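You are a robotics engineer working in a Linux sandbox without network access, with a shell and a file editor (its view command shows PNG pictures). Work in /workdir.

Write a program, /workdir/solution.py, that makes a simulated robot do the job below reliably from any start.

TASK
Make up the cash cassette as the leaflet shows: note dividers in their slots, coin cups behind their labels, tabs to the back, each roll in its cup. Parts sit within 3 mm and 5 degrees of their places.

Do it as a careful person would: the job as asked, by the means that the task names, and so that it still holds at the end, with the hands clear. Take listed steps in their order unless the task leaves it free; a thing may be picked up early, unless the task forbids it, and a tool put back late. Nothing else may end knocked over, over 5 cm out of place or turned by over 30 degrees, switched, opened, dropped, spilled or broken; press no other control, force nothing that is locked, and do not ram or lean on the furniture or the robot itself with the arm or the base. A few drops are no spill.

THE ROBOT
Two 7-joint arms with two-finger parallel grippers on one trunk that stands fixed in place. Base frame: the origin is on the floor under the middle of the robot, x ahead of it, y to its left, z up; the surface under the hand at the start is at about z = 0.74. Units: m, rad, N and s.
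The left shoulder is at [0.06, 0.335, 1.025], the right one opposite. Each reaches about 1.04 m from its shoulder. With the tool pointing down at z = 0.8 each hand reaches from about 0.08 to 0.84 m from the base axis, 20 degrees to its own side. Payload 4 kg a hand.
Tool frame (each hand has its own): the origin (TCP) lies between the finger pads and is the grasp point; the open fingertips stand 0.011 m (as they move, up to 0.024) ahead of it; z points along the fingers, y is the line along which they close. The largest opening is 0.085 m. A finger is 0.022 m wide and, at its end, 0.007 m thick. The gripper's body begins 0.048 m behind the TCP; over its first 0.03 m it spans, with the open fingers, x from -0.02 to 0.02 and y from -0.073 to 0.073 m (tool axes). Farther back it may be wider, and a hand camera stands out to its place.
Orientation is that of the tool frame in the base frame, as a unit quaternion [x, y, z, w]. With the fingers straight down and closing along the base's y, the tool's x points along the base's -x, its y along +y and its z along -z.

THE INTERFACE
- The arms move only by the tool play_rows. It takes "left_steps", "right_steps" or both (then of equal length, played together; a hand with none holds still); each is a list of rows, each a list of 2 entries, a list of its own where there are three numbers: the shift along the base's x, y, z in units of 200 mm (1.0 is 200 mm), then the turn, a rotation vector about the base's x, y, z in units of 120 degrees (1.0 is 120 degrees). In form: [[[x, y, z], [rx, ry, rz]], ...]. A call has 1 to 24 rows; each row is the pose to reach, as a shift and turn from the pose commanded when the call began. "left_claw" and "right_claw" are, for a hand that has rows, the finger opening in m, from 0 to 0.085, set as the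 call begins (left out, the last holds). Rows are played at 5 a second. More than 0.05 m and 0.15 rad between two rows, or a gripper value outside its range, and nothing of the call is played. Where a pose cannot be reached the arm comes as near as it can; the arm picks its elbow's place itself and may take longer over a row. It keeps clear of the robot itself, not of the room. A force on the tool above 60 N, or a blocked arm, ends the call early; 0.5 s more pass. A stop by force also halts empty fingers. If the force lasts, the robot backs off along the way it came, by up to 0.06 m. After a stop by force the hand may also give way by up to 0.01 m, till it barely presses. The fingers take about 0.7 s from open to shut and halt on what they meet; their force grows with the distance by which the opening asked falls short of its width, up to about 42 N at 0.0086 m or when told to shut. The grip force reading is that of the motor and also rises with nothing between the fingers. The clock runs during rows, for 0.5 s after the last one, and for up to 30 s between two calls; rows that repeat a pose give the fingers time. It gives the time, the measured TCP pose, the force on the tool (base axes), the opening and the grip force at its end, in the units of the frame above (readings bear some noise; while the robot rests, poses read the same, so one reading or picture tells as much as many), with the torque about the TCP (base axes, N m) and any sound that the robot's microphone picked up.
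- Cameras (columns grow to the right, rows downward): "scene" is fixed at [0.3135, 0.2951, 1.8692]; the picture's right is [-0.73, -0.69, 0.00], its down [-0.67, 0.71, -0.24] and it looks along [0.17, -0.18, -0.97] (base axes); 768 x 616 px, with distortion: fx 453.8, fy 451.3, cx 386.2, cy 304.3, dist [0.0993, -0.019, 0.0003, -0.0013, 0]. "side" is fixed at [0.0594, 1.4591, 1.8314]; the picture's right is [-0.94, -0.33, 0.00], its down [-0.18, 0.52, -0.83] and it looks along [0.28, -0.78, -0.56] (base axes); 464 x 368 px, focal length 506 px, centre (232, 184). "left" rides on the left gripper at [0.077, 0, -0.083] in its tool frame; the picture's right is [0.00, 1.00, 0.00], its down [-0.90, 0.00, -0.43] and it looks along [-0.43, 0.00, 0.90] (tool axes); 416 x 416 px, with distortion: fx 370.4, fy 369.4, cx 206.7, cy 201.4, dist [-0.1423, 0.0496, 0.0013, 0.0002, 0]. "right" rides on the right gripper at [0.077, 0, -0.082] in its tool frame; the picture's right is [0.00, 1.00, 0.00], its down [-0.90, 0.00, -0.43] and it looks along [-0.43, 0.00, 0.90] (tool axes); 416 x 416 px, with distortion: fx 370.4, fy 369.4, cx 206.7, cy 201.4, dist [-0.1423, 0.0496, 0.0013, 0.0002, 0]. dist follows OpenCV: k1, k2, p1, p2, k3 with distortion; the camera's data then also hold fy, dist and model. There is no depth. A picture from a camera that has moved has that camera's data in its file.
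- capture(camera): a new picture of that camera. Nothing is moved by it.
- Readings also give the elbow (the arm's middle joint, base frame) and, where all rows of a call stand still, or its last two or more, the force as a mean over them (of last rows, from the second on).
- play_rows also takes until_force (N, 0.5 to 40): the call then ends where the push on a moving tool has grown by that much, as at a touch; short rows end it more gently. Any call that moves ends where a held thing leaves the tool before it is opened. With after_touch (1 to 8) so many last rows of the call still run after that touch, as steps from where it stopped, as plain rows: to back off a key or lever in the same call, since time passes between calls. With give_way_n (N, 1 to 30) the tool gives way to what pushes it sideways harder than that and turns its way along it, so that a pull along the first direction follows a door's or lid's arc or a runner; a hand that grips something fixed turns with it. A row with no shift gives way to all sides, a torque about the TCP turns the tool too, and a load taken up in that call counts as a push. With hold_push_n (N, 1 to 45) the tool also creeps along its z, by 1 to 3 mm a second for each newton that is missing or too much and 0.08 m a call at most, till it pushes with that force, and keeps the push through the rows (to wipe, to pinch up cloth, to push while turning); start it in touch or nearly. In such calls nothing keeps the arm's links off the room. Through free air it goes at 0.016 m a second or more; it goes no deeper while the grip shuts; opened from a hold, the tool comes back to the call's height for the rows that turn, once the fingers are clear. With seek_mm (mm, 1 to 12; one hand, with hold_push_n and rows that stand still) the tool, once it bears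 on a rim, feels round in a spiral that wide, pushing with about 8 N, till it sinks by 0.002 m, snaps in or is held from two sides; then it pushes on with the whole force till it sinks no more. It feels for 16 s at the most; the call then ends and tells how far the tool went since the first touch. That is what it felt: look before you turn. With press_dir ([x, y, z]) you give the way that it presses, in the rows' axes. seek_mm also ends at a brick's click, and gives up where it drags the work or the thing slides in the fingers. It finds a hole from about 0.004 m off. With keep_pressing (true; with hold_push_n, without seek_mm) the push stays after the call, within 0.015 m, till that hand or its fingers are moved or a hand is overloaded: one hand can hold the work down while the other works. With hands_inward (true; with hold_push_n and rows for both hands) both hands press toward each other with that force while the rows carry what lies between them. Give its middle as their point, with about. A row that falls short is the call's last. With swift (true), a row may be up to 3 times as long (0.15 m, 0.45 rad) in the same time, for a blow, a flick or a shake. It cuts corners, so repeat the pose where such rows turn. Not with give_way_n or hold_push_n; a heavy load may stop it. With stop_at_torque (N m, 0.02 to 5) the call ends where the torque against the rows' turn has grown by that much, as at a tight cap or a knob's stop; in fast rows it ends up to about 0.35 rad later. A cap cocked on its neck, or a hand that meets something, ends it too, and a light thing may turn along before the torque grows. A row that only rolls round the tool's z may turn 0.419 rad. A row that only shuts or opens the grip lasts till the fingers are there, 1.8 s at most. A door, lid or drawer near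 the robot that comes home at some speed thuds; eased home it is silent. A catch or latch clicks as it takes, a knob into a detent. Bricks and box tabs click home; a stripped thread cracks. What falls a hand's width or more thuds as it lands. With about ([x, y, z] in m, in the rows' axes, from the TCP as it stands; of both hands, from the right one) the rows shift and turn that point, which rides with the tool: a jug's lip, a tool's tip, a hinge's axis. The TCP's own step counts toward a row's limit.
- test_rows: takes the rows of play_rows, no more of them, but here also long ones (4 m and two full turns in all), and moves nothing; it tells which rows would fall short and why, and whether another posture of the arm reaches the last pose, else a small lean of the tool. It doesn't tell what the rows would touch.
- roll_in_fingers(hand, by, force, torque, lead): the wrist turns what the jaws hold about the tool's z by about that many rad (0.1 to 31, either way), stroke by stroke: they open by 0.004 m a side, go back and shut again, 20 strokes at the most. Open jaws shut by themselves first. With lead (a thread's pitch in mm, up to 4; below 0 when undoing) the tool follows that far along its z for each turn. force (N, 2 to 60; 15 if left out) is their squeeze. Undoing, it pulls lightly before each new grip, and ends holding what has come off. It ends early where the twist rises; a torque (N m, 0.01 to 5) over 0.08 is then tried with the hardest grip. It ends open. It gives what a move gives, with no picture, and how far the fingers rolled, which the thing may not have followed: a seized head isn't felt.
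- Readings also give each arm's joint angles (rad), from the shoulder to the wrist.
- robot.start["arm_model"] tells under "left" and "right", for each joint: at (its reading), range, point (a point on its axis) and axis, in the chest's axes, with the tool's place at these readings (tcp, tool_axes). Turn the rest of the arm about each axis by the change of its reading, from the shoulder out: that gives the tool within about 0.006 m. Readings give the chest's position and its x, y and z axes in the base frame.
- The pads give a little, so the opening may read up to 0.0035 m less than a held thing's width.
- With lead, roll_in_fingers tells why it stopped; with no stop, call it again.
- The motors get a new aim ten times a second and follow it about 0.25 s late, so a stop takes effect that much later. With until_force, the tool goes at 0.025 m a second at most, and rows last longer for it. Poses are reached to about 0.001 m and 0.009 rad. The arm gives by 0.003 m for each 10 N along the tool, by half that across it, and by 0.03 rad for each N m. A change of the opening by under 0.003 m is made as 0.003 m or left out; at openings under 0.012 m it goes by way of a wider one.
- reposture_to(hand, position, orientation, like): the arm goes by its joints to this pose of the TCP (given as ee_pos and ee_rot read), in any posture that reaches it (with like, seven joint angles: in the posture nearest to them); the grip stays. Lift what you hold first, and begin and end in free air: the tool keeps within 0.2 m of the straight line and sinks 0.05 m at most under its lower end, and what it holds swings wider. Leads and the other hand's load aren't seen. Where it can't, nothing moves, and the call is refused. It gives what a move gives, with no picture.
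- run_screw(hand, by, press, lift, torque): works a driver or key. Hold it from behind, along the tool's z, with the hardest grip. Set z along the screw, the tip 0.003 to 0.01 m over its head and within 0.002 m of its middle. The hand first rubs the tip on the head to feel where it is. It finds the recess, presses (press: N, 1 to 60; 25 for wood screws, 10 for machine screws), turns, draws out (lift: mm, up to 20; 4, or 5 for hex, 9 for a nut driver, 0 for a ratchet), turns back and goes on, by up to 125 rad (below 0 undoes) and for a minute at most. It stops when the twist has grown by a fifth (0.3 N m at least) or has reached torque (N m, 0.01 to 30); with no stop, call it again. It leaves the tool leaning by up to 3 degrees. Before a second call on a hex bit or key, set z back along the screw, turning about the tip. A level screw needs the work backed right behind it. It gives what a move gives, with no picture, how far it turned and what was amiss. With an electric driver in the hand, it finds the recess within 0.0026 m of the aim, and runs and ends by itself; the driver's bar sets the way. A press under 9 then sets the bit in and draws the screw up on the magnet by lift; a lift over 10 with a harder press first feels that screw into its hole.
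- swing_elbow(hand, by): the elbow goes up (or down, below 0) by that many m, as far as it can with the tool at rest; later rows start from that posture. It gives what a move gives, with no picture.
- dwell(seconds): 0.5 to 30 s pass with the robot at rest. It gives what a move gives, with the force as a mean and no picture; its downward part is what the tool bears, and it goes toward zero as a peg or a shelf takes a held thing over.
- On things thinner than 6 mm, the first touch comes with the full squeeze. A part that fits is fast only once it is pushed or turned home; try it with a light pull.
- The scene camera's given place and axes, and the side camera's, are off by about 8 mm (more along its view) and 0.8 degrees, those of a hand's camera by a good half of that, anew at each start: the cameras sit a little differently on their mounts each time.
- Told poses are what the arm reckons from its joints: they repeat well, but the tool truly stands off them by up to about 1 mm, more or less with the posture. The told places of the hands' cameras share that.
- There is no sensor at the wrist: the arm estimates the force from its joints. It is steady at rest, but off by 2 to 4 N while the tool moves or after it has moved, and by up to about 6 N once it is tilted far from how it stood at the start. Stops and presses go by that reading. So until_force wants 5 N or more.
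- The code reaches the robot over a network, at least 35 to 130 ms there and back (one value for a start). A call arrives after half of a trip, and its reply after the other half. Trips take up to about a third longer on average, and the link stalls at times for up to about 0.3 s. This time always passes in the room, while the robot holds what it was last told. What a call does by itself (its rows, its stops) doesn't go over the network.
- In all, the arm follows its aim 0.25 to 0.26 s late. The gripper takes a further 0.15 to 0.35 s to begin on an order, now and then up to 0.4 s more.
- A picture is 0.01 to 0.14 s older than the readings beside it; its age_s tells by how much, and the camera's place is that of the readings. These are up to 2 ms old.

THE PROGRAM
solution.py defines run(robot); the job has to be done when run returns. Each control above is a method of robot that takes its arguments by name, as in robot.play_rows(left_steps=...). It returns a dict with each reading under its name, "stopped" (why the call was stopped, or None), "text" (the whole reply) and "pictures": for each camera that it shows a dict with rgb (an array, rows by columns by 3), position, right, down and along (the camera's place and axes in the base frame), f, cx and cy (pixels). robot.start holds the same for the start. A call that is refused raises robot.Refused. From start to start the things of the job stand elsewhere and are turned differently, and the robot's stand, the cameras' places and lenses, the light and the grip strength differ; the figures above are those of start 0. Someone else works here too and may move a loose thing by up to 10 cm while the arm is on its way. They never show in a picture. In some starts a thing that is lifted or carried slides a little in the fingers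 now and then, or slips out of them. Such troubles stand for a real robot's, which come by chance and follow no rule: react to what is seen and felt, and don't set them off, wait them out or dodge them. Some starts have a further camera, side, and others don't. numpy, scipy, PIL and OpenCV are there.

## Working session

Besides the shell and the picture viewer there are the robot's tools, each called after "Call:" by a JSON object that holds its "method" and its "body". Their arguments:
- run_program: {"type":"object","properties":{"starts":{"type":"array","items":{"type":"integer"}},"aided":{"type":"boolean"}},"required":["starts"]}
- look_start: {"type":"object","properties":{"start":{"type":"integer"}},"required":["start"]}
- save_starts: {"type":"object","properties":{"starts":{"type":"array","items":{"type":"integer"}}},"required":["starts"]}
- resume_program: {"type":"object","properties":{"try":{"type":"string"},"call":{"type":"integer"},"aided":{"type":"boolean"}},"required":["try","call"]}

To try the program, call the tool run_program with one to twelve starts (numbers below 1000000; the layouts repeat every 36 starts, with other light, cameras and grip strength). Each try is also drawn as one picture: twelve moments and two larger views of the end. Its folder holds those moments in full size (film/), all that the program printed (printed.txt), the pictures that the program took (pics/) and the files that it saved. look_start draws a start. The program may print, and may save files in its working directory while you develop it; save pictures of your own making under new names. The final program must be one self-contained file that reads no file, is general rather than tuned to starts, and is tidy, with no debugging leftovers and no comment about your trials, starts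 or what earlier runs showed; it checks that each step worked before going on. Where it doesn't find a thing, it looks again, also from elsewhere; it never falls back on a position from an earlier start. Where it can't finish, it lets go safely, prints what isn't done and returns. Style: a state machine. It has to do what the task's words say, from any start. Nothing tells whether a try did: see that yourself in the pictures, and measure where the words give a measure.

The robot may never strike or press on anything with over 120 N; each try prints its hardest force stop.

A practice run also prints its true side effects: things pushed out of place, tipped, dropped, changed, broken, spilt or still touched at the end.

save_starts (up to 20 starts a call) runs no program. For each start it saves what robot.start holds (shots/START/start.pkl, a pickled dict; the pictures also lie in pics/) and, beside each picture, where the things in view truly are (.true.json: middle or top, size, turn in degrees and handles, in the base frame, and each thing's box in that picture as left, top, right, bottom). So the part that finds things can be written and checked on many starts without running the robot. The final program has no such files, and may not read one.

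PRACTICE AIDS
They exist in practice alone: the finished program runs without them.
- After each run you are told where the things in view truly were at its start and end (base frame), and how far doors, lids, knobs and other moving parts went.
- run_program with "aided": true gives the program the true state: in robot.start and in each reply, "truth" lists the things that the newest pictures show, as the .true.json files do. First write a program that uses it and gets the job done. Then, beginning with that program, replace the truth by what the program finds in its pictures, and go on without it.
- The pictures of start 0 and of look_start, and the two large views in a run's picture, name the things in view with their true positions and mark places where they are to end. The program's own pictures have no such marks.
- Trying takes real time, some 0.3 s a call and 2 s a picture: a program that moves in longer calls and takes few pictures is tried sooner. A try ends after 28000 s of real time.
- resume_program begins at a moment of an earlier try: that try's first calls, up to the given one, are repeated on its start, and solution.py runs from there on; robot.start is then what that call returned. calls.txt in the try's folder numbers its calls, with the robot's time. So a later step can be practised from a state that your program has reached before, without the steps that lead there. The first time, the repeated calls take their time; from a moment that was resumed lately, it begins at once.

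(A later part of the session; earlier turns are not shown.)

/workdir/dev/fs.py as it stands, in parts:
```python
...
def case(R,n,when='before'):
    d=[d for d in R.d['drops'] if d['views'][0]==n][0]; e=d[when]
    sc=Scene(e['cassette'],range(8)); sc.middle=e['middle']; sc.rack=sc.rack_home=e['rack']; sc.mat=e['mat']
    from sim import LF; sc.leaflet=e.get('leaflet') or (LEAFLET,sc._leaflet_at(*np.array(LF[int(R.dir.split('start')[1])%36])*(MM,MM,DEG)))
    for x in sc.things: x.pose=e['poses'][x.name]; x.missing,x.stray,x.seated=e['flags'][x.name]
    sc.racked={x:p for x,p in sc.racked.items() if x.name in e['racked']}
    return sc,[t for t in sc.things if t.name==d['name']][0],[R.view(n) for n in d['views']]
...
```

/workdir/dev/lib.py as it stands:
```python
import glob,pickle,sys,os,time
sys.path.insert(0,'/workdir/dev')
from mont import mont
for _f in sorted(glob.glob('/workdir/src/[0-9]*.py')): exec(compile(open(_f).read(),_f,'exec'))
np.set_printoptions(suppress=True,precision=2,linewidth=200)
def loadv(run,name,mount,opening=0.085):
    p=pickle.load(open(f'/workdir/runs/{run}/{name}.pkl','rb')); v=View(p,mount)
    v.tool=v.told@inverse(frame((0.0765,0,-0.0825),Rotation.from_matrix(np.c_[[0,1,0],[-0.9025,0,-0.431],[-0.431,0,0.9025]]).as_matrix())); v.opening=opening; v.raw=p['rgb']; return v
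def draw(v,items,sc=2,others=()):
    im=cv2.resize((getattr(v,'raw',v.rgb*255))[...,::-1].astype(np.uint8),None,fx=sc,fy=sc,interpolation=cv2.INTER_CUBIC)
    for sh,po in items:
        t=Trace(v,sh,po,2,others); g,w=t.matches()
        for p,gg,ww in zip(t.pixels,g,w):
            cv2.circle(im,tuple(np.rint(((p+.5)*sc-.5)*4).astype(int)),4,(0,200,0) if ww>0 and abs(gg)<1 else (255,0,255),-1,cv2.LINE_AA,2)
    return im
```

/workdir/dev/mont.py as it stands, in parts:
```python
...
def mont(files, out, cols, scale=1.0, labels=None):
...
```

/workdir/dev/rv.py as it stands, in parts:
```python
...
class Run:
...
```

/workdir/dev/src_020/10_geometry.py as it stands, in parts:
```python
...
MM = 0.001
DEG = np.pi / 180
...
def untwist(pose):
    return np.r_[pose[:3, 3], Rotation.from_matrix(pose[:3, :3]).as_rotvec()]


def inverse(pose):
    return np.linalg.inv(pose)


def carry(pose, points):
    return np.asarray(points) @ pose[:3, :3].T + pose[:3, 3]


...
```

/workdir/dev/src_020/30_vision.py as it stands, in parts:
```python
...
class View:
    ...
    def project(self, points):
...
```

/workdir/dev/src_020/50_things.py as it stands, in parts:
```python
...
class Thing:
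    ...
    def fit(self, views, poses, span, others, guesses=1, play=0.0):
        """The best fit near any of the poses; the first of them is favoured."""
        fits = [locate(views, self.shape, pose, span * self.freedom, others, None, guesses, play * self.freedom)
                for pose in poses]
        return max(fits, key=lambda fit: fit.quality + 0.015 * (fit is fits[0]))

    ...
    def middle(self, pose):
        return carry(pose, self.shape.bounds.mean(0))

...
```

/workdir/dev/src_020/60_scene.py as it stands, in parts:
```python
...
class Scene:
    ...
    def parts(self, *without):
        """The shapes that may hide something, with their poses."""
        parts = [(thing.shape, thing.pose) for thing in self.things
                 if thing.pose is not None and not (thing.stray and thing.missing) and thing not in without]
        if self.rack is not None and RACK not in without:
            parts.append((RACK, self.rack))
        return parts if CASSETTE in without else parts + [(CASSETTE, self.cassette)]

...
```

```bash
cd /workdir/dev; cat rv.py; python3 - <<'E'
import cv2,numpy as np
ns=[171,172,173,174,176,177,181,186,187,188,189,170]
ims=[cv2.imread('../runs/021_start114/v%03d.jpg'%n) for n in ns]
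for i,n in zip(ims,ns): cv2.putText(i,str(n),(5,20),0,.6,(0,255,255),2)
cv2.imwrite('../view/a.png',np.vstack([np.hstack(ims[i:i+4]) for i in (0,4,8)]))
E
```

```text
from lib import *
class Run:
    def __init__(s,name):
        s.dir=glob.glob(f'/workdir/runs/{name}')[0]; s.d=pickle.load(open(s.dir+'/data.pkl','rb')); s.m={}
        for h,(e,w) in s.d['mounts'].items(): m=Mount(); m.error,m.white=e,w; s.m[h]=m
        s.cas=s.d['cassette']
    def view(s,n,told=None,covers=None):
        e=s.d['views'][n]; p=dict(e['pic']); p['rgb']=cv2.imread(s.dir+'/v%03d.jpg'%n)[...,::-1]
        v=View(p,s.m[e['arm']],e['tool'],e['opening']); v.raw=p['rgb']; v.n=n; v.truth=e['truth']; v.tool=e['tool']; v.opening=e['opening']
        if told is not None: v.told,v.covers=told,covers
        return v
    def scene(s,f):
        sc=Scene(f.get('cassette',s.cas),range(8)); sc.rack=f['rack']
        for t in sc.things: t.pose=f['poses'][t.name]; t.missing=t.pose is None
        return sc
    def fit(s,n):
        f=[f for f in s.d['fits'] if n in [v[0] for v in f['views']]]
        if not f: return None
        f=f[-1]; sc=s.scene(f); t=[t for t in sc.things if t.name==f['name']][0]
        return f,sc,t,[s.view(*v) for v in f['views']]
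if __name__=='__main__':
    R=Run(sys.argv[1]); cols,scale=int(sys.argv[2]),float(sys.argv[3]); ims=[]
    for a in sys.argv[4:]:
        n=int(a.rstrip('r')); x=None if a.endswith('r') else R.fit(n)
        if x: f,sc,t,V=x; ims.append(draw([v for v in V if v.n==n][0],[(t.shape,f['pose'])],scale,sc.parts(t)))
        else: ims.append(draw(R.view(n),[],scale))
    mont(ims,'/workdir/view/a.png',cols,1,labels=sys.argv[4:])
```

View /workdir/view/a.png

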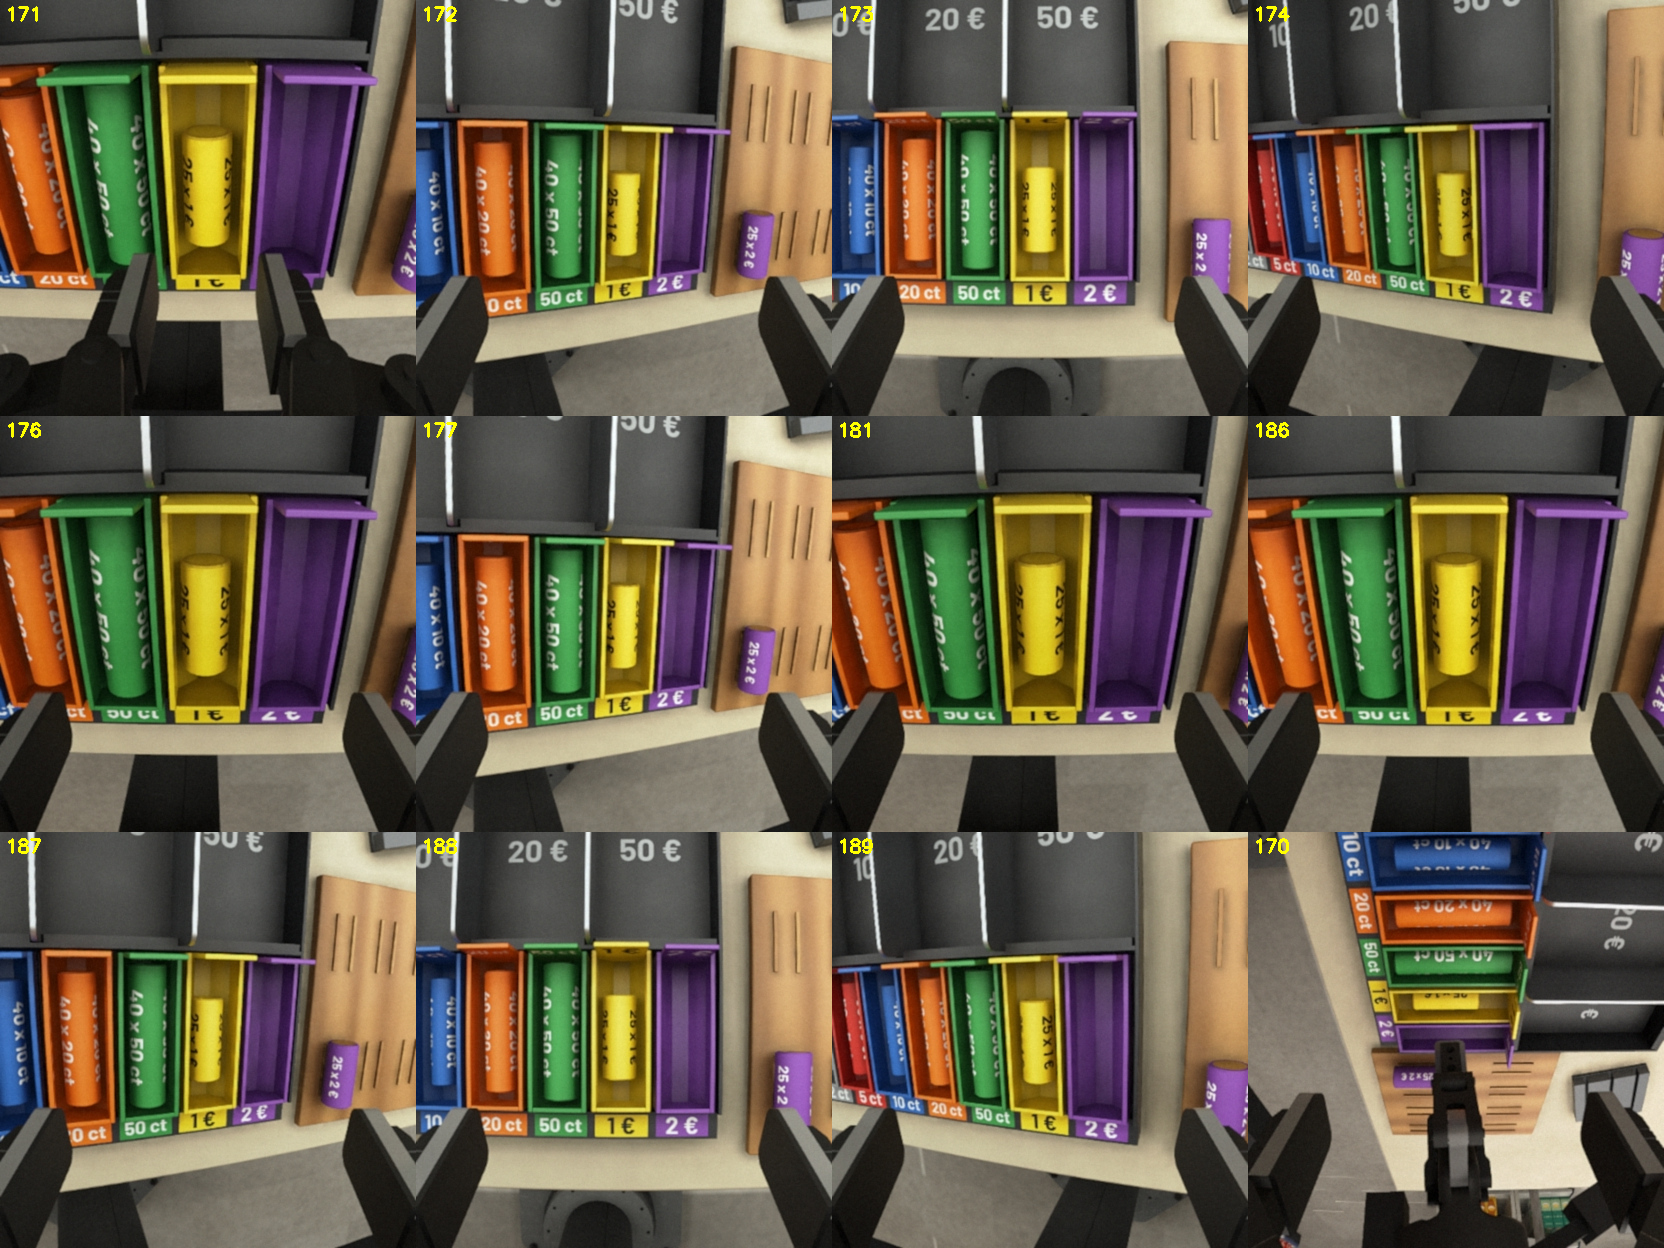

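```bash
cd /workdir; cat src/20_shapes.py; cat dev/fs.py; cat dev/lib.py
```

```text
# ---------------------------------------------------------------- the shapes of the things

@dataclass
class Edges:
    """Points on edges, the way each edge runs and, where known, the way to its brighter side."""
    points: np.ndarray
    along: np.ndarray
    brighter: np.ndarray

    def __getitem__(self, keep):
        return Edges(self.points[keep], self.along[keep], self.brighter[keep])


def dotted(start, end, spacing, trim=1.5 * MM):
    length = np.linalg.norm(end - start)
    trim = min(trim, length / 4)
    count = max(int(np.ceil((length - 2 * trim) / spacing)), min(int(length / MM), 4))
    at = trim + (np.arange(count) + 0.5) / count * (length - 2 * trim)
    return start + np.outer(at / length, end - start)


def lattice(solid, counts):
    axes = [np.linspace(low, high, count + 2)[1:-1] for low, high, count in zip(*solid, counts)]
    return np.array(list(itertools.product(*axes)))


class Solid:
    """A thing made of boxes, with bright rectangles printed on its top faces."""

    def __init__(self, boxes, prints=(), spacing=4 * MM, trim=1.5 * MM, lying_edges_only=False):
        self.boxes = np.array(boxes)
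        self.bounds = np.array([self.boxes[:, 0].min(0), self.boxes[:, 1].max(0)])
        self.body = np.minimum(self.bounds, (np.inf, np.inf, np.median(self.boxes[:, 1, 2])))  # without a tab
        rows = []
        for solid in self.boxes:
            for start, end, first, second in self._box_edges(solid):
                if lying_edges_only and not second[2]:
                    continue
                for point in dotted(start, end, spacing, trim):
                    beside = [point + (first - second) * 2e-4, point + (second - first) * 2e-4]
                    if not inside(beside, self.boxes).any():
                        rows.append((point, unit(end - start), first, second, np.zeros(3)))
        for patch in prints:
            for start, end, first, second in self._box_edges(patch):
                if second[2] > 0:
                    rows += [(point, unit(end - start), UP, UP, -first)
                             for point in dotted(start, end, spacing)]
        self.points, self.along, self.first, self.second, self.ink = np.swapaxes(rows, 0, 1)
        self.core = lattice(self.bounds, (7, 3, 1))
        self.core[:, 2] = np.median(self.boxes[:, :, 2].mean(1))

    @staticmethod
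    def _box_edges(solid):
        for (a, b), i, j in itertools.product(((0, 1), (0, 2), (1, 2)), (0, 1), (0, 1)):
            ends = solid.copy()
            ends[:, a], ends[:, b] = solid[i, a], solid[j, b]
            yield ends[0], ends[1], np.eye(3)[a] * (2 * i - 1), np.eye(3)[b] * (2 * j - 1)

    def edges(self, eye, up, every=1):
        """The edges that show from the eye; of two faces, the one turned upward is the brighter."""
        sight = unit(eye - self.points)
        first, second = (self.first * sight).sum(1), (self.second * sight).sum(1)
        crease = (np.minimum(first, second) > 0.02) & ~self.ink.any(1)
        lit = (self.first - self.second) @ up
        toward = (self.first - self.second) * np.sign(lit)[:, None]
        shows = np.flatnonzero((np.maximum(first, second) > 0) & ~(crease & (np.abs(lit) < 0.3)))[::every]
        shows = shows[~hidden((self.points + (self.first + self.second) * 1e-4)[shows], eye, self.boxes)]
        return Edges(self.points, self.along, np.where(crease[:, None], toward, self.ink))[shows]


class Plate(Solid):
    """An upright sheet whose upper corners are rounded."""

    def __init__(self, solid, radius):
        super().__init__([solid], spacing=3 * MM, trim=0.0)
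        hubs = np.clip(self.points, solid[0] + (radius, 0, 0), solid[1] - (radius, 0, radius))
        out = unit(self.points - hubs)
        bent = np.abs(out[:, 0] * out[:, 2]) > 0
        self.points[bent] = (hubs + out * radius)[bent]
        for normals in (self.first, self.second):
            rim = bent & (normals[:, 1] == 0)
            normals[rim] = out[rim]
        self.along[bent] = np.cross(self.first, self.second)[bent]
        self.core = lattice(solid * (1, 1, 1.9), (7, 1, 3))  # its faces mirror, but its upper rim is always bright


class Cylinder:
    """A roll, lying along its own x."""

    def __init__(self, diameter, length):
        self.radius, self.length = diameter * MM / 2, length * MM
        self.bounds = self.body = np.outer([-1, 1], [self.length / 2, self.radius, self.radius])
        self.boxes = self.bounds[None]
        self.core = lattice(self.bounds * [1.15, 1, 1], (7, 3, 1))
        self.skin = (self.radius * self._spokes(np.arange(-120, 121, 6) * DEG + np.pi / 2)[:, None]
                     + np.outer(np.arange(4 - length / 2, length / 2 - 4, 0.75), (MM, 0, 0)))

    @staticmethod
    def _spokes(angles):
        return np.c_[np.zeros(len(angles)), np.cos(angles), np.sin(angles)]

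    def edges(self, eye, up, every=1):
        """Its outline from the eye, and that of the coin that shows in the wrapper's end."""
        axis = np.array([1.0, 0.0, 0.0])
        end = axis * self.length / 2
        facing = np.arctan2(eye[2], eye[1])
        half = np.arccos(min(self.radius / np.hypot(eye[1], eye[2]), 1))
        points, along = [], []
        for side in (-1, 1):
            flank = self.radius * self._spokes([facing + side * half])[0]
            points.append(dotted(flank - end, flank + end, 3 * MM))
            along.append(np.tile(axis, (len(points[-1]), 1)))
            middle = facing + np.pi * (side * eye[0] > self.length / 2)
            spokes = self._spokes(middle + np.arcsin(np.linspace(-0.8, 0.8, 11)))
            points.append(side * end + spokes * (self.radius - 0.6 * MM))
            along.append(np.cross(axis, spokes))
            if unit(eye - side * end)[0] * side > 0.2:
                spokes = self._spokes(np.arange(16) * np.pi / 8)
                points.append(side * end + spokes * (self.radius - 2.3 * MM))
                along.append(np.cross(axis, spokes))
        points = np.vstack(points)
        return Edges(points, np.vstack(along), np.zeros_like(points))[::every]


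# The cassette's x runs from its middle to its back, its y to its left; z = 0 is the table.
BAY_SIDES = (3.5 - np.arange(8)) * 44
SLOT_SIDES = (88, 0, -88)
BAY_MIDDLE, SLOT_MIDDLE = -71, 67.15
FLOOR, RIB, LEDGE, WALL = 7, 21.4, 22.7, 34.2
LABELS = [box(-147, -130.8, y - 19.15, y + 19.15, LEDGE, LEDGE) for y in BAY_SIDES]
COMB = [(-177.5, -91.75), (-84.25, -3.75), (3.75, 84.25), (91.75, 177.5)]
BAY_FLOORS = [box(-126.8, -15.3, y - 20.4, y + 20.4, FLOOR + 0.5, FLOOR + 0.5) for y in BAY_SIDES]
CASSETTE_FLOOR = box(-128.7, 145.3, -177.5, 177.5, 0, FLOOR)
CASSETTE = Solid(
    [box(-149, -128.7, -180, 180, 0, LEDGE), CASSETTE_FLOOR,
     box(-128.7, 148.7, -180, -177.5, 3, WALL), box(-128.7, 148.7, 177.5, 180, 3, WALL),
     box(-13.6, -10.9, -177.5, 177.5, FLOOR, WALL), box(145.3, 148.7, -177.5, 177.5, 0, WALL)]
    + [box(x0, x1, y0, y1, FLOOR, WALL) for x0, x1 in ((-10.9, -5.9), (139.7, 145.3)) for y0, y1 in COMB]
    + [box(-128.7, -13.6, y - 0.65, y + 0.65, FLOOR, RIB) for y in BAY_SIDES[1:] + 22],
    prints=LABELS + BAY_FLOORS, spacing=5 * MM, lying_edges_only=True)

# A cup's x points to its tab.
RIM, TAB = 30, 54
CUP = Solid([box(-55, 55, -20, -17.1, 1.8, RIM), box(-55, 55, 17.1, 20, 1.8, RIM),
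             box(-55, -52.2, -17.1, 17.1, 0, RIM), box(52.3, 55, -17.1, 17.1, 0, TAB),
             box(-52.2, 52.3, -17.1, 17.1, 0, 3)], spacing=3 * MM)
DIVIDER = Plate(box(-77.4, 77.4, -1.45, 1.45, -24, 24), 6.5 * MM)
RACK = Solid([box(-50, 50, y0, y1, 0, 18.4) for y0, y1 in ((-48, -34), (-30, -2), (2, 30), (34, 48))])
RACK_SLOTS = [shift(0, y * MM, 29 * MM) for y in (-32, 0, 32)]
SLOT_PLAY = shift(z=-17 * MM) @ turn(x=4 * DEG) @ shift(z=17 * MM)
ROLLS = [Cylinder(*size) for size in ((16.7, 84), (19.2, 84), (21.7, 84), (20.2, 77.7),
                                      (22.7, 86.1), (24.7, 95.7), (23.7, 58.8), (26.2, 55.5))]

# The leaflet leans back on a stand. Its z runs up the sheet; it shows eight dark drawings on white paper.
LEAFLET = np.array([box(-6, 170, -216, 216, 0, 311)])
LEAFLET_LEAN = 30 * DEG
DRAWINGS = np.vstack([lattice(box(0, 0, y - 52, y + 52, z - 26, z + 26), (1, 5, 3))
                      for y in (-150, -50, 50, 150) for z in (68, 192)])
PAPER = np.vstack([lattice(box(0, 0, -215, 215, z, z), (1, 30, 1)) for z in (20, 114, 152, 238)]
                  + [lattice(box(0, 0, y, y, 20, 260), (1, 1, 16)) for y in (-205, -100, 0, 100, 205)])
from rv import *
NM=dict(zip(COINS,['one cent','two cent','five cent','ten cent','twenty cent','fifty cent','one euro','two euro']))
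class FA(Arm):
    def __init__(s,n): s.name=n; s.side=1 if n=='left' else -1
A={n:FA(n) for n in('left','right')}
def gs(p):
    if not p: return 'NONE'
    g=p.grasp; return 'c%.1f %s w%.0f tip%s z%s'%(p.cost,p.arm.name[0],g.width/MM,np.rint(carry(g.pose,(0,0,tip_reach(g.width)))/MM).astype(int),np.round(g.pose[:3,2],1))+(' => '+gs(p.relay) if p.relay else '')
def case(R,n,when='before'):
    d=[d for d in R.d['drops'] if d['views'][0]==n][0]; e=d[when]
    sc=Scene(e['cassette'],range(8)); sc.middle=e['middle']; sc.rack=sc.rack_home=e['rack']; sc.mat=e['mat']
    from sim import LF; sc.leaflet=e.get('leaflet') or (LEAFLET,sc._leaflet_at(*np.array(LF[int(R.dir.split('start')[1])%36])*(MM,MM,DEG)))
    for x in sc.things: x.pose=e['poses'][x.name]; x.missing,x.stray,x.seated=e['flags'][x.name]
    sc.racked={x:p for x,p in sc.racked.items() if x.name in e['racked']}
    return sc,[t for t in sc.things if t.name==d['name']][0],[R.view(n) for n in d['views']]
def setup(R):
    e=R.d['setup']; sc=Scene(e['cassette'],range(8)); sc.middle=e['middle']; sc.rack=sc.rack_home=e['rack']; sc.mat=e['mat']; sc.leaflet=e['leaflet']
    for x in sc.things: x.pose=e['poses'][x.name]; x.missing,x.stray,x.seated=e['flags'][x.name]
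    return sc
def latest(pat='0*'):
    best={}
    for run in sorted(glob.glob('../runs/'+pat)):
        try:
            R=Run(run.split('/')[-1])
            if R.d['views'] and R.d['views'][1]['truth']: best[int(run.split('start')[1])]=R
        except Exception as e: pass
    return sorted(best.items())
def truth(t,V):
    n='note divider' if isinstance(t,Divider) else NM[t.name.rsplit(' ',1)[0]]+' '+t.name.rsplit(' ',1)[1]
    return [x for x in V[-1].truth or [] if x['name']==n]
def err(t,V,pose):
    return min([np.linalg.norm(t.middle(pose)-x['centre'])/MM for x in truth(t,V)] or [-1])
if __name__=='__main__':
    ims=[];L=[]
    for a in sys.argv[4:]:
        s,n,ks=(a+':012').split(':')[:3]; R=Run(sys.argv[1]+'_start'+s); sc,t,V=case(R,int(n),'after')
        for k in ks: ims.append(draw(V[int(k)],[] if t.missing else [(t.shape,t.pose)],1,sc.parts(t))); L.append(a)
    mont(ims,'/workdir/view/a.png',int(sys.argv[2]),float(sys.argv[3]),L)
import glob,pickle,sys,os,time
sys.path.insert(0,'/workdir/dev')
from mont import mont
for _f in sorted(glob.glob('/workdir/src/[0-9]*.py')): exec(compile(open(_f).read(),_f,'exec'))
np.set_printoptions(suppress=True,precision=2,linewidth=200)
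def loadv(run,name,mount,opening=0.085):
    p=pickle.load(open(f'/workdir/runs/{run}/{name}.pkl','rb')); v=View(p,mount)
    v.tool=v.told@inverse(frame((0.0765,0,-0.0825),Rotation.from_matrix(np.c_[[0,1,0],[-0.9025,0,-0.431],[-0.431,0,0.9025]]).as_matrix())); v.opening=opening; v.raw=p['rgb']; return v
def draw(v,items,sc=2,others=()):
    im=cv2.resize((getattr(v,'raw',v.rgb*255))[...,::-1].astype(np.uint8),None,fx=sc,fy=sc,interpolation=cv2.INTER_CUBIC)
    for sh,po in items:
        t=Trace(v,sh,po,2,others); g,w=t.matches()
        for p,gg,ww in zip(t.pixels,g,w):
            cv2.circle(im,tuple(np.rint(((p+.5)*sc-.5)*4).astype(int)),4,(0,200,0) if ww>0 and abs(gg)<1 else (255,0,255),-1,cv2.LINE_AA,2)
    return im
```

```bash
cd /workdir; sed -n 1,260p src/30_vision.py
```

```text
# ---------------------------------------------------------------- pictures and model fitting

def tip_reach(opening):
    """How far the fingertips stand ahead of the TCP: the fingers swing on links."""
    link = 0.0571
    return 0.024 - link + np.sqrt(link ** 2 - (opening / 2 - 0.0063) ** 2)


def finger_boxes(opening):
    tip, half = tip_reach(opening) / MM, opening / 2 / MM
    return np.array([solid for s in (-1, 1) for solid in (
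        box(-11, 11, s * half, s * (half + 7.5), tip - 38, tip),
        box(-8, 8, s * half, s * (half + 13.5), tip - 38, tip - 6),
        box(-14, 14, s * half, s * (half + 18), tip - 46, tip - 36),
        box(-19, 19, s * half, s * (half + 34), tip - 60, tip - 44),
        box(-19, 19, s * half, s * (half * 0.55 + 50), tip - 76, tip - 56))])


def direction_of(run):
    """Which of the 12 directions of the edge maps lies across an edge that runs this way."""
    return np.rint(np.arctan2(run[..., 0], -run[..., 1]) * 12 / np.pi).astype(int) % 12


class Mount:
    """How a camera truly sits, as a correction to its told pose, and what it makes of white."""

    def __init__(self):
        self.error = np.eye(4)
        self.white = np.ones(3, np.float32)
        self.offsets = [np.zeros(3)]  # shifts that brought its views from the side in line with the other camera's


class View:
    def __init__(self, picture, mount, tool, opening):
        self.told = frame(picture["position"], Rotation.from_matrix(
            np.c_[picture["right"], picture["down"], picture["along"]]).as_matrix())
        self.mount, self.covers, self.tints = mount, [], {}
        self.cover(finger_boxes(opening), tool)
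        self.focal = np.array([picture["f"], picture.get("fy", picture["f"])])
        self.centre = np.array([picture["cx"], picture["cy"]])
        self.lens = np.asarray(picture.get("dist", np.zeros(5)))
        self.rgb = cv2.GaussianBlur(np.asarray(picture["rgb"], np.float32) / 255, (0, 0), 0.7)
        self.size = np.array(self.rgb.shape[1::-1])

    @property
    def pose(self):
        return self.told @ self.mount.error

    def cover(self, boxes, pose):
        """Note a part of the robot that stands in the picture."""
        self.covers.append((boxes, inverse(self.told) @ pose))

    def project(self, points):
        local = carry(inverse(self.pose), points)
        depth = np.maximum(local[..., 2], 1e-3)
        x, y = local[..., 0] / depth, local[..., 1] / depth
        k1, k2, p1, p2, k3 = self.lens
        r = np.minimum(x * x + y * y, 2.0)
        gain = 1 + r * (k1 + r * (k2 + r * k3))
        bent = np.stack([x * gain + 2 * p1 * x * y + p2 * (r + 2 * x * x),
                         y * gain + 2 * p2 * x * y + p1 * (r + 2 * y * y)], -1)
        return bent * self.focal + self.centre

    def ground(self, pixel, height):
        """The point at that height which shows at the pixel."""
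        bent = (np.asarray(pixel, float) - self.centre) / self.focal
        ray = self.pose[:3, :3] @ np.r_[cv2.undistortPoints(bent[None, None], np.eye(3), self.lens)[0, 0], 1]
        return self.pose[:3, 3] + ray * (height - self.pose[2, 3]) / min(ray[2], -0.2)

    @cached_property
    def hsv(self):
        """Hue, saturation and brightness, free of the cast and with the table's brightness near 1."""
        return cv2.cvtColor(cv2.GaussianBlur(self.rgb, (0, 0), 1) / self.mount.white, cv2.COLOR_RGB2HSV)

    def tint(self, colour):
        """How like the colour each pixel is, as one layer."""
        if colour not in self.tints:
            self.tints[colour] = colour.likeness(self.hsv).astype(np.float32)[None]
        return self.tints[colour]

    @cached_property
    def edge_maps(self):
        """For each of 12 directions, how clear an edge lies across it near each pixel."""
        right, down = (cv2.Sobel(self.rgb, cv2.CV_32F, *order) / 8 for order in ((1, 0), (0, 1)))
        power = (right ** 2 + down ** 2).mean(2)
        maps = []
        for angle in np.arange(12) * np.pi / 12:
            part = ((right * np.cos(angle) + down * np.sin(angle)) ** 2).mean(2)
            level = (part / (part + 0.018 ** 2) * (part / (power + 1e-9)) ** 4).astype(np.float32)
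            maps.append(cv2.GaussianBlur(cv2.dilate(level, np.ones((3, 3))), (0, 0), 1.3))
        return np.array(maps)

    @cached_property
    def segments(self):
        """The ends, in pixels, of the straight edges in the picture."""
        detector = cv2.createLineSegmentDetector(cv2.LSD_REFINE_STD, 1.0, 0.6, 1.0)
        found = [detector.detect((layer * 255).astype(np.uint8))[0] for layer in (self.rgb.max(2), self.rgb.min(2))]
        ends = np.vstack([np.zeros((0, 1, 4))] + [lines for lines in found if lines is not None]).reshape(-1, 2, 2)
        return ends[np.linalg.norm(ends[:, 0] - ends[:, 1], axis=1) > 24]

    def look_up(self, layers, layer, pixels):
        """The values at the pixels; outside the picture, 0."""
        at = np.rint(pixels).astype(int)
        within = np.clip(at, 0, self.size - 1)
        return layers[layer, within[..., 1], within[..., 0]] * (at == within).all(-1)

    def edginess(self, points, along):
        """How clear an edge the picture has at each of the points, running that way."""
        pixels = self.project(points)
        return self.look_up(self.edge_maps, direction_of(self.project(points + along * MM) - pixels), pixels)

    def colours(self, pixels):
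        grid = np.clip(pixels, -10, 3000).astype(np.float32).reshape(len(pixels), -1, 2)
        found = cv2.remap(self.rgb, grid, None, cv2.INTER_LINEAR, borderMode=cv2.BORDER_REPLICATE)
        return found.reshape(*pixels.shape[:-1], 3)

    def shows(self, points, others=()):
        """Which points lie in the picture, behind neither the robot nor one of the others."""
        pixels = self.project(points)
        seen = ((pixels > 4) & (pixels < self.size - 5)).all(1)
        covers = [(shape.boxes, pose, 0.8 * MM) for shape, pose in others]
        covers += [(boxes, self.told @ pose, 2 * MM) for boxes, pose in self.covers]
        for boxes, pose, margin in covers:
            back = inverse(pose)
            seen[seen] = ~hidden(carry(back, points[seen]), carry(back, self.pose[:3, 3]), boxes, margin)
        return seen


class Trace:
    """A shape's edges laid into a view, and how strong an edge the picture has beside each."""
    STEP = 0.5

    def __init__(self, view, shape, pose, reach, others=()):
        edges = shape.edges(carry(inverse(pose), view.pose[:3, 3]), pose[2, :3])
        whole = max(len(edges.points), 1)
        edges = edges[view.shows(carry(pose, edges.points), others)]
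        spots = carry(pose, edges.points)
        pixels = view.project(spots)
        moves = np.stack([(view.project(spots + axis * 1e-5) - pixels) / 1e-5 for axis in pose[:3, :3].T], 2)
        run = np.einsum("nij,nj->ni", moves, edges.along)
        keep = np.linalg.norm(run, axis=1) > 0.12 * np.linalg.norm(moves, axis=(1, 2))
        edges, moves, run, self.pixels = edges[keep], moves[keep], unit(run[keep]), pixels[keep]
        self.view, self.edges, self.share = view, edges, len(self.pixels) / whole
        self.normals = run[:, ::-1] * [1, -1]
        across = np.einsum("ni,nij->nj", self.normals, moves)
        self.slopes = np.c_[across, np.cross(edges.points, across)]
        away = np.outer(1 / carry(inverse(view.pose), spots[keep])[:, 2], view.pose[:3, 2] @ pose[:3, :3])
        self.recession = np.c_[away, np.cross(edges.points, away)]
        self.offsets = np.arange(-np.ceil(reach), np.ceil(reach) + 0.1, self.STEP)
        self.strength = np.zeros((0, len(self.offsets)))
        if len(self.pixels):
            self.strength = self._strength(run, np.sign((across * edges.brighter).sum(1)))

    def _strength(self, run, sign):
        steps = np.r_[self.offsets[0] - self.STEP, self.offsets, self.offsets[-1] + self.STEP]
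        line = self.pixels[:, None] + steps[:, None] * self.normals[:, None]
        colours = sum(self.view.colours(line + k * run[:, None]) for k in (-1.5, 0, 1.5)) / 3
        change = colours[:, 2:] - colours[:, :-2]
        return np.sqrt((change ** 2).mean(2)) * (change.sum(2) * sign[:, None] >= 0)

    def _peaks(self):
        """From 0 to 1, how clear the edge is at each offset (but the outermost) where there is one."""
        before, here, after = self.strength[:, :-2], self.strength[:, 1:-1], self.strength[:, 2:]
        return np.where((here > before) & (here >= after) & (here > 0.009), here / (here + 0.025), 0)

    def votes(self, twists, blur):
        """How well the edges would sit after each of these small changes of the pose."""
        if not len(self.pixels):
            return np.zeros(len(twists))
        level = cv2.dilate(self._peaks().astype(np.float32), np.ones((1, 2 * int(blur / self.STEP) + 1)))
        level = cv2.GaussianBlur(level, (0, 1), blur / self.STEP)
        moves = self.slopes @ twists.T / (1 + self.recession @ twists.T)
        index = np.rint((moves - self.offsets[1]) / self.STEP).astype(np.intp)
        return np.take_along_axis(level, np.clip(index, 0, level.shape[1] - 1), 1).sum(0)

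    def matches(self):
        """For each point the offset in pixels to the nearest clear edge, and a weight."""
        peaks = self._peaks()
        best = (peaks * np.exp(-(self.offsets[1:-1] / self.offsets[-1]) ** 2 * 1.5)).argmax(1)
        rows = np.arange(len(peaks))
        a, b, c = (self.strength[rows, best + k] for k in range(3))
        fine = np.clip(0.5 * (c - a) / np.maximum(2 * b - a - c, 1e-9), -1, 1)
        return self.offsets[best + 1] + fine * self.STEP, peaks[rows, best]


@dataclass
class Fit:
    pose: np.ndarray
    quality: float = 0.0   # the share of the edges in view that agree with the pictures
    clarity: float = 0.0   # the same, with faint edges counting less
    share: float = 0.0     # the share of the edges that is in view


FLAT = np.array([10 * MM, 10 * MM, 0, 0, 0, 10 * DEG])
FREE = np.array([10 * MM, 10 * MM, 10 * MM, 10 * DEG, 10 * DEG, 10 * DEG])


def search(views, shape, pose, span, others=(), count=1, budget=8000):
    """The best distinct poses on a grid that spans so much, along and about the shape's own axes."""
    slopes = np.vstack([Trace(view, shape, pose, 1, others).slopes for view in views])
    if len(slopes) < 8:
        return [pose]
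    sweep = np.percentile(np.abs(slopes), 90, axis=0) * span
    pitch = 1.0
    while np.prod(2 * np.ceil(sweep / pitch) + 1) > budget:
        pitch *= 1.1
    axes = [np.linspace(-s, s, 2 * int(np.ceil(w / pitch)) + 1) for s, w in zip(span, sweep)]
    twists = np.stack(np.meshgrid(*axes), -1).reshape(-1, 6)
    reach = min((np.abs(slopes) @ span).max() + 3, 120)
    votes = sum(Trace(view, shape, pose, reach, others).votes(twists, 0.45 * pitch) for view in views)
    found = []
    for _ in range(count):
        best = twists[votes.argmax()]
        found.append(pose @ twist(best))
        votes[(np.abs(twists - best) <= 0.3 * span).all(1)] = 0
    return found


def refine(views, shape, pose, slack, others=(), reaches=(4, 3, 2, 2)):
    """Draw the shape's edges onto those in the pictures; slack tells how freely the pose may move."""
    start = pose
    for reach in reaches:
        traces = [Trace(view, shape, pose, reach, others) for view in views]
        slopes = np.vstack([trace.slopes for trace in traces])
        if len(slopes) < 8:
            return Fit(pose)
        leeway = np.maximum(np.linalg.norm(slopes[:, :3], axis=1) * 0.35 * MM, 1)
        slopes = slopes * slack
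        gaps, weights = np.hstack([trace.matches() for trace in traces])
        gone = untwist(inverse(start) @ pose) / np.maximum(slack, 1e-9) * (slack > 0)
        step = np.zeros(6)
        for width in (reach, reach / 2, reach / 4, reach / 4):
            trust = weights / (1 + ((gaps - slopes @ step) / width / leeway) ** 2)
            step = np.linalg.solve(slopes.T @ (slopes * trust[:, None]) + 4 * np.eye(6),
                                   slopes.T @ (gaps * trust) - 4 * gone)
        pose = pose @ twist(step * slack)
    miss = np.abs(gaps - slopes @ step) / leeway
    return Fit(pose, np.mean((weights > 0) & (miss < 1)), np.mean(weights * np.exp(-miss ** 2 / 2)),
               max(trace.share for trace in traces))


def locate(views, shape, pose, span, others=(), slack=None, guesses=1, play=0.0):
    """The best fit within the span, and some play; of two that are nearly as good, the one nearer to the pose."""
    slack = span + play if slack is None else slack
    starts = search(views, shape, pose, span, others, guesses) + [pose] * (guesses > 1)
    fits = [refine(views, shape, search(views, shape, start, np.maximum(span * 0.25, play), others)[0], slack, others)
            for start in starts]
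    return max(fits, key=lambda fit: fit.clarity * (
        1 - 0.06 * np.linalg.norm(untwist(inverse(pose) @ fit.pose)[span > 0] / span[span > 0])))


def unrolled(view, roll, pose, others, facing):
    """The brightness of a roll's wrapper, round it and along it; not a number where it doesn't show."""
    skin, outward = carry(pose, roll.skin), unit(roll.skin * (0, 1, 1)) @ pose[:3, :3].T
    seen = view.shows(skin.reshape(-1, 3), others).reshape(skin.shape[:2])
    seen &= (outward * unit(view.pose[:3, 3] - skin)).sum(2) > facing
    return np.where(seen, view.colours(view.project(skin)).mean(2), np.nan)
```

```bash
cd /workdir; sed -n 260,330p src/30_vision.py; cd dev; cat > t.py <<'E'
from fs import *
ims=[];L=[]
def crop(v,t,pose,sc,others):
    im=draw(v,[(t.shape,pose)],sc,others); c=(v.project(t.middle(pose)[None])[0]*sc).astype(int)
    im=cv2.copyMakeBorder(im,300,300,300,300,0); return im[c[1]+300-220:c[1]+300+220,c[0]+300-200:c[0]+300+200]
R=Run('021_start114')
for n in (169,171):
    f,sc,t,V=R.fit(n)
    for v in V: ims.append(crop(v,t,f['pose'],3 if n==171 or v is V[1] else 1.5,sc.parts(t))); L.append(str(v.n))
    print(n,carry(inverse(f['seat']),f['pose'][:3,3])/MM)
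for n in (172,187):
    sc,t,V=case(R,n,'after'); print(n,untwist(inverse(t.seat)@t.pose)/[MM,MM,MM,DEG,DEG,DEG])
    for v in V[:2]: ims.append(crop(v,t,t.pose,3,sc.parts(t))); L.append(str(v.n))
mont(ims,'/workdir/view/a.png',4,1,L)
E
OMP_NUM_THREADS=1 python3 t.py
```

```text
def print_contrast(views, roll, pose, others):
    """By what share the lettered middle of a wrapper is brighter than its bare ends."""
    shade = np.vstack([unrolled(view, roll, pose, others, 0.6) for view in views])
    ends = np.hstack([shade[:, :6], shade[:, -6:]])
    ratios = shade[:, 12:-12, None] / (ends[:, None] + 1e-6) - 1
    return np.nansum(ratios) / (np.isfinite(ratios).sum() + 1)


def print_agreement(views, roll, pose, others):
    """From 0 to 1, how well the views agree on the lettering of a roll's wrapper."""
    shades = [unrolled(view, roll, pose, others, 0.35) for view in views]
    strokes = [shade[:, 3:] - shade[:, :-3] for shade in shades]

    def agreement(a, b):
        return np.nansum(a * b) / (np.sqrt(np.nansum(a * a + 0 * b) * np.nansum(b * b + 0 * a)) + 0.15)

    return np.mean([max(agreement(a, np.roll(b, offset, (0, 1))) for offset in itertools.product(range(-2, 3), repeat=2))
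                    for a, b in itertools.combinations(strokes, 2)])


def calibrate(views, poses):
    """Solve for the camera's mount and the cassette's pose from views of it from several sides."""
    mount, first = views[0].mount, poses[0]
    values = np.r_[untwist(mount.error), first[:2, 3], heading(first)]

    def place(values):
        return shift(*values[6:8], TABLE) @ turn(z=values[8])

    def misses(values):
        mount.error = twist(values[:6])
        rows = [values[:6] / [0.004, 0.004, 0.006, 0.008, 0.008, 0.008]]
        for trace, (gaps, weights) in found:
            pixels = trace.view.project(carry(place(values), trace.edges.points))
            rows.append((((pixels - trace.pixels) * trace.normals).sum(1) - gaps) * weights)
        return np.concatenate(rows)

    traces = [Trace(view, CASSETTE, pose, 2) for view, pose in zip(views, poses)]
    found = [(trace, trace.matches()) for trace in traces]
    values = least_squares(misses, values, loss="soft_l1", x_scale=0.01).x
    mount.error = twist(values[:6])
    return place(values)


@dataclass(frozen=True)
class Colour:
    """Ranges of hue (degrees), saturation and brightness."""
    hue: tuple = (0, 360)
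    vivid: tuple = (0.33, 1.0)
    shade: tuple = (0.15, 2.0)

    def likeness(self, hsv):
        ranges = np.array([self.hue, self.vivid, self.shade], np.float32)
        beyond = np.abs(wrap(hsv - ranges.mean(1), 360)) - np.ptp(ranges, axis=1) / 2
        return np.exp(-((np.maximum(beyond, 0) / (5, 0.08, 0.08)) ** 2).sum(-1))

    def share(self, view, points):
        """How much of what shows of these points has the colour."""
        columns, rows = np.rint(view.project(points[view.shows(points)])).astype(int).T
        return self.likeness(view.hsv[rows, columns]).mean() if len(rows) else 0.0


def candidates(view, shape, colour, stance, count, turns, known=(), tile=60):
    """Rough poses beside the known things at which the shape might show, in that stance."""
    tint = view.tint(colour)[0].copy()
    for other, pose in known:
        outline = view.project(carry(pose, np.vstack([corners(solid) for solid in other.boxes])))
        cv2.fillConvexPoly(tint, cv2.convexHull(np.clip(outline, -3000, 3000).astype(np.int32)), 0)
    layers = np.concatenate([view.edge_maps, tint[None]])
    found = []
169 [-0.67  0.02 33.47]
171 [-0.92  0.25  0.84]
172 [ -6.93   0.42   0.21  -0.39   0.19 179.92]
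187 [ -3.87   1.67   0.05  -4.09   0.2  179.12]
```

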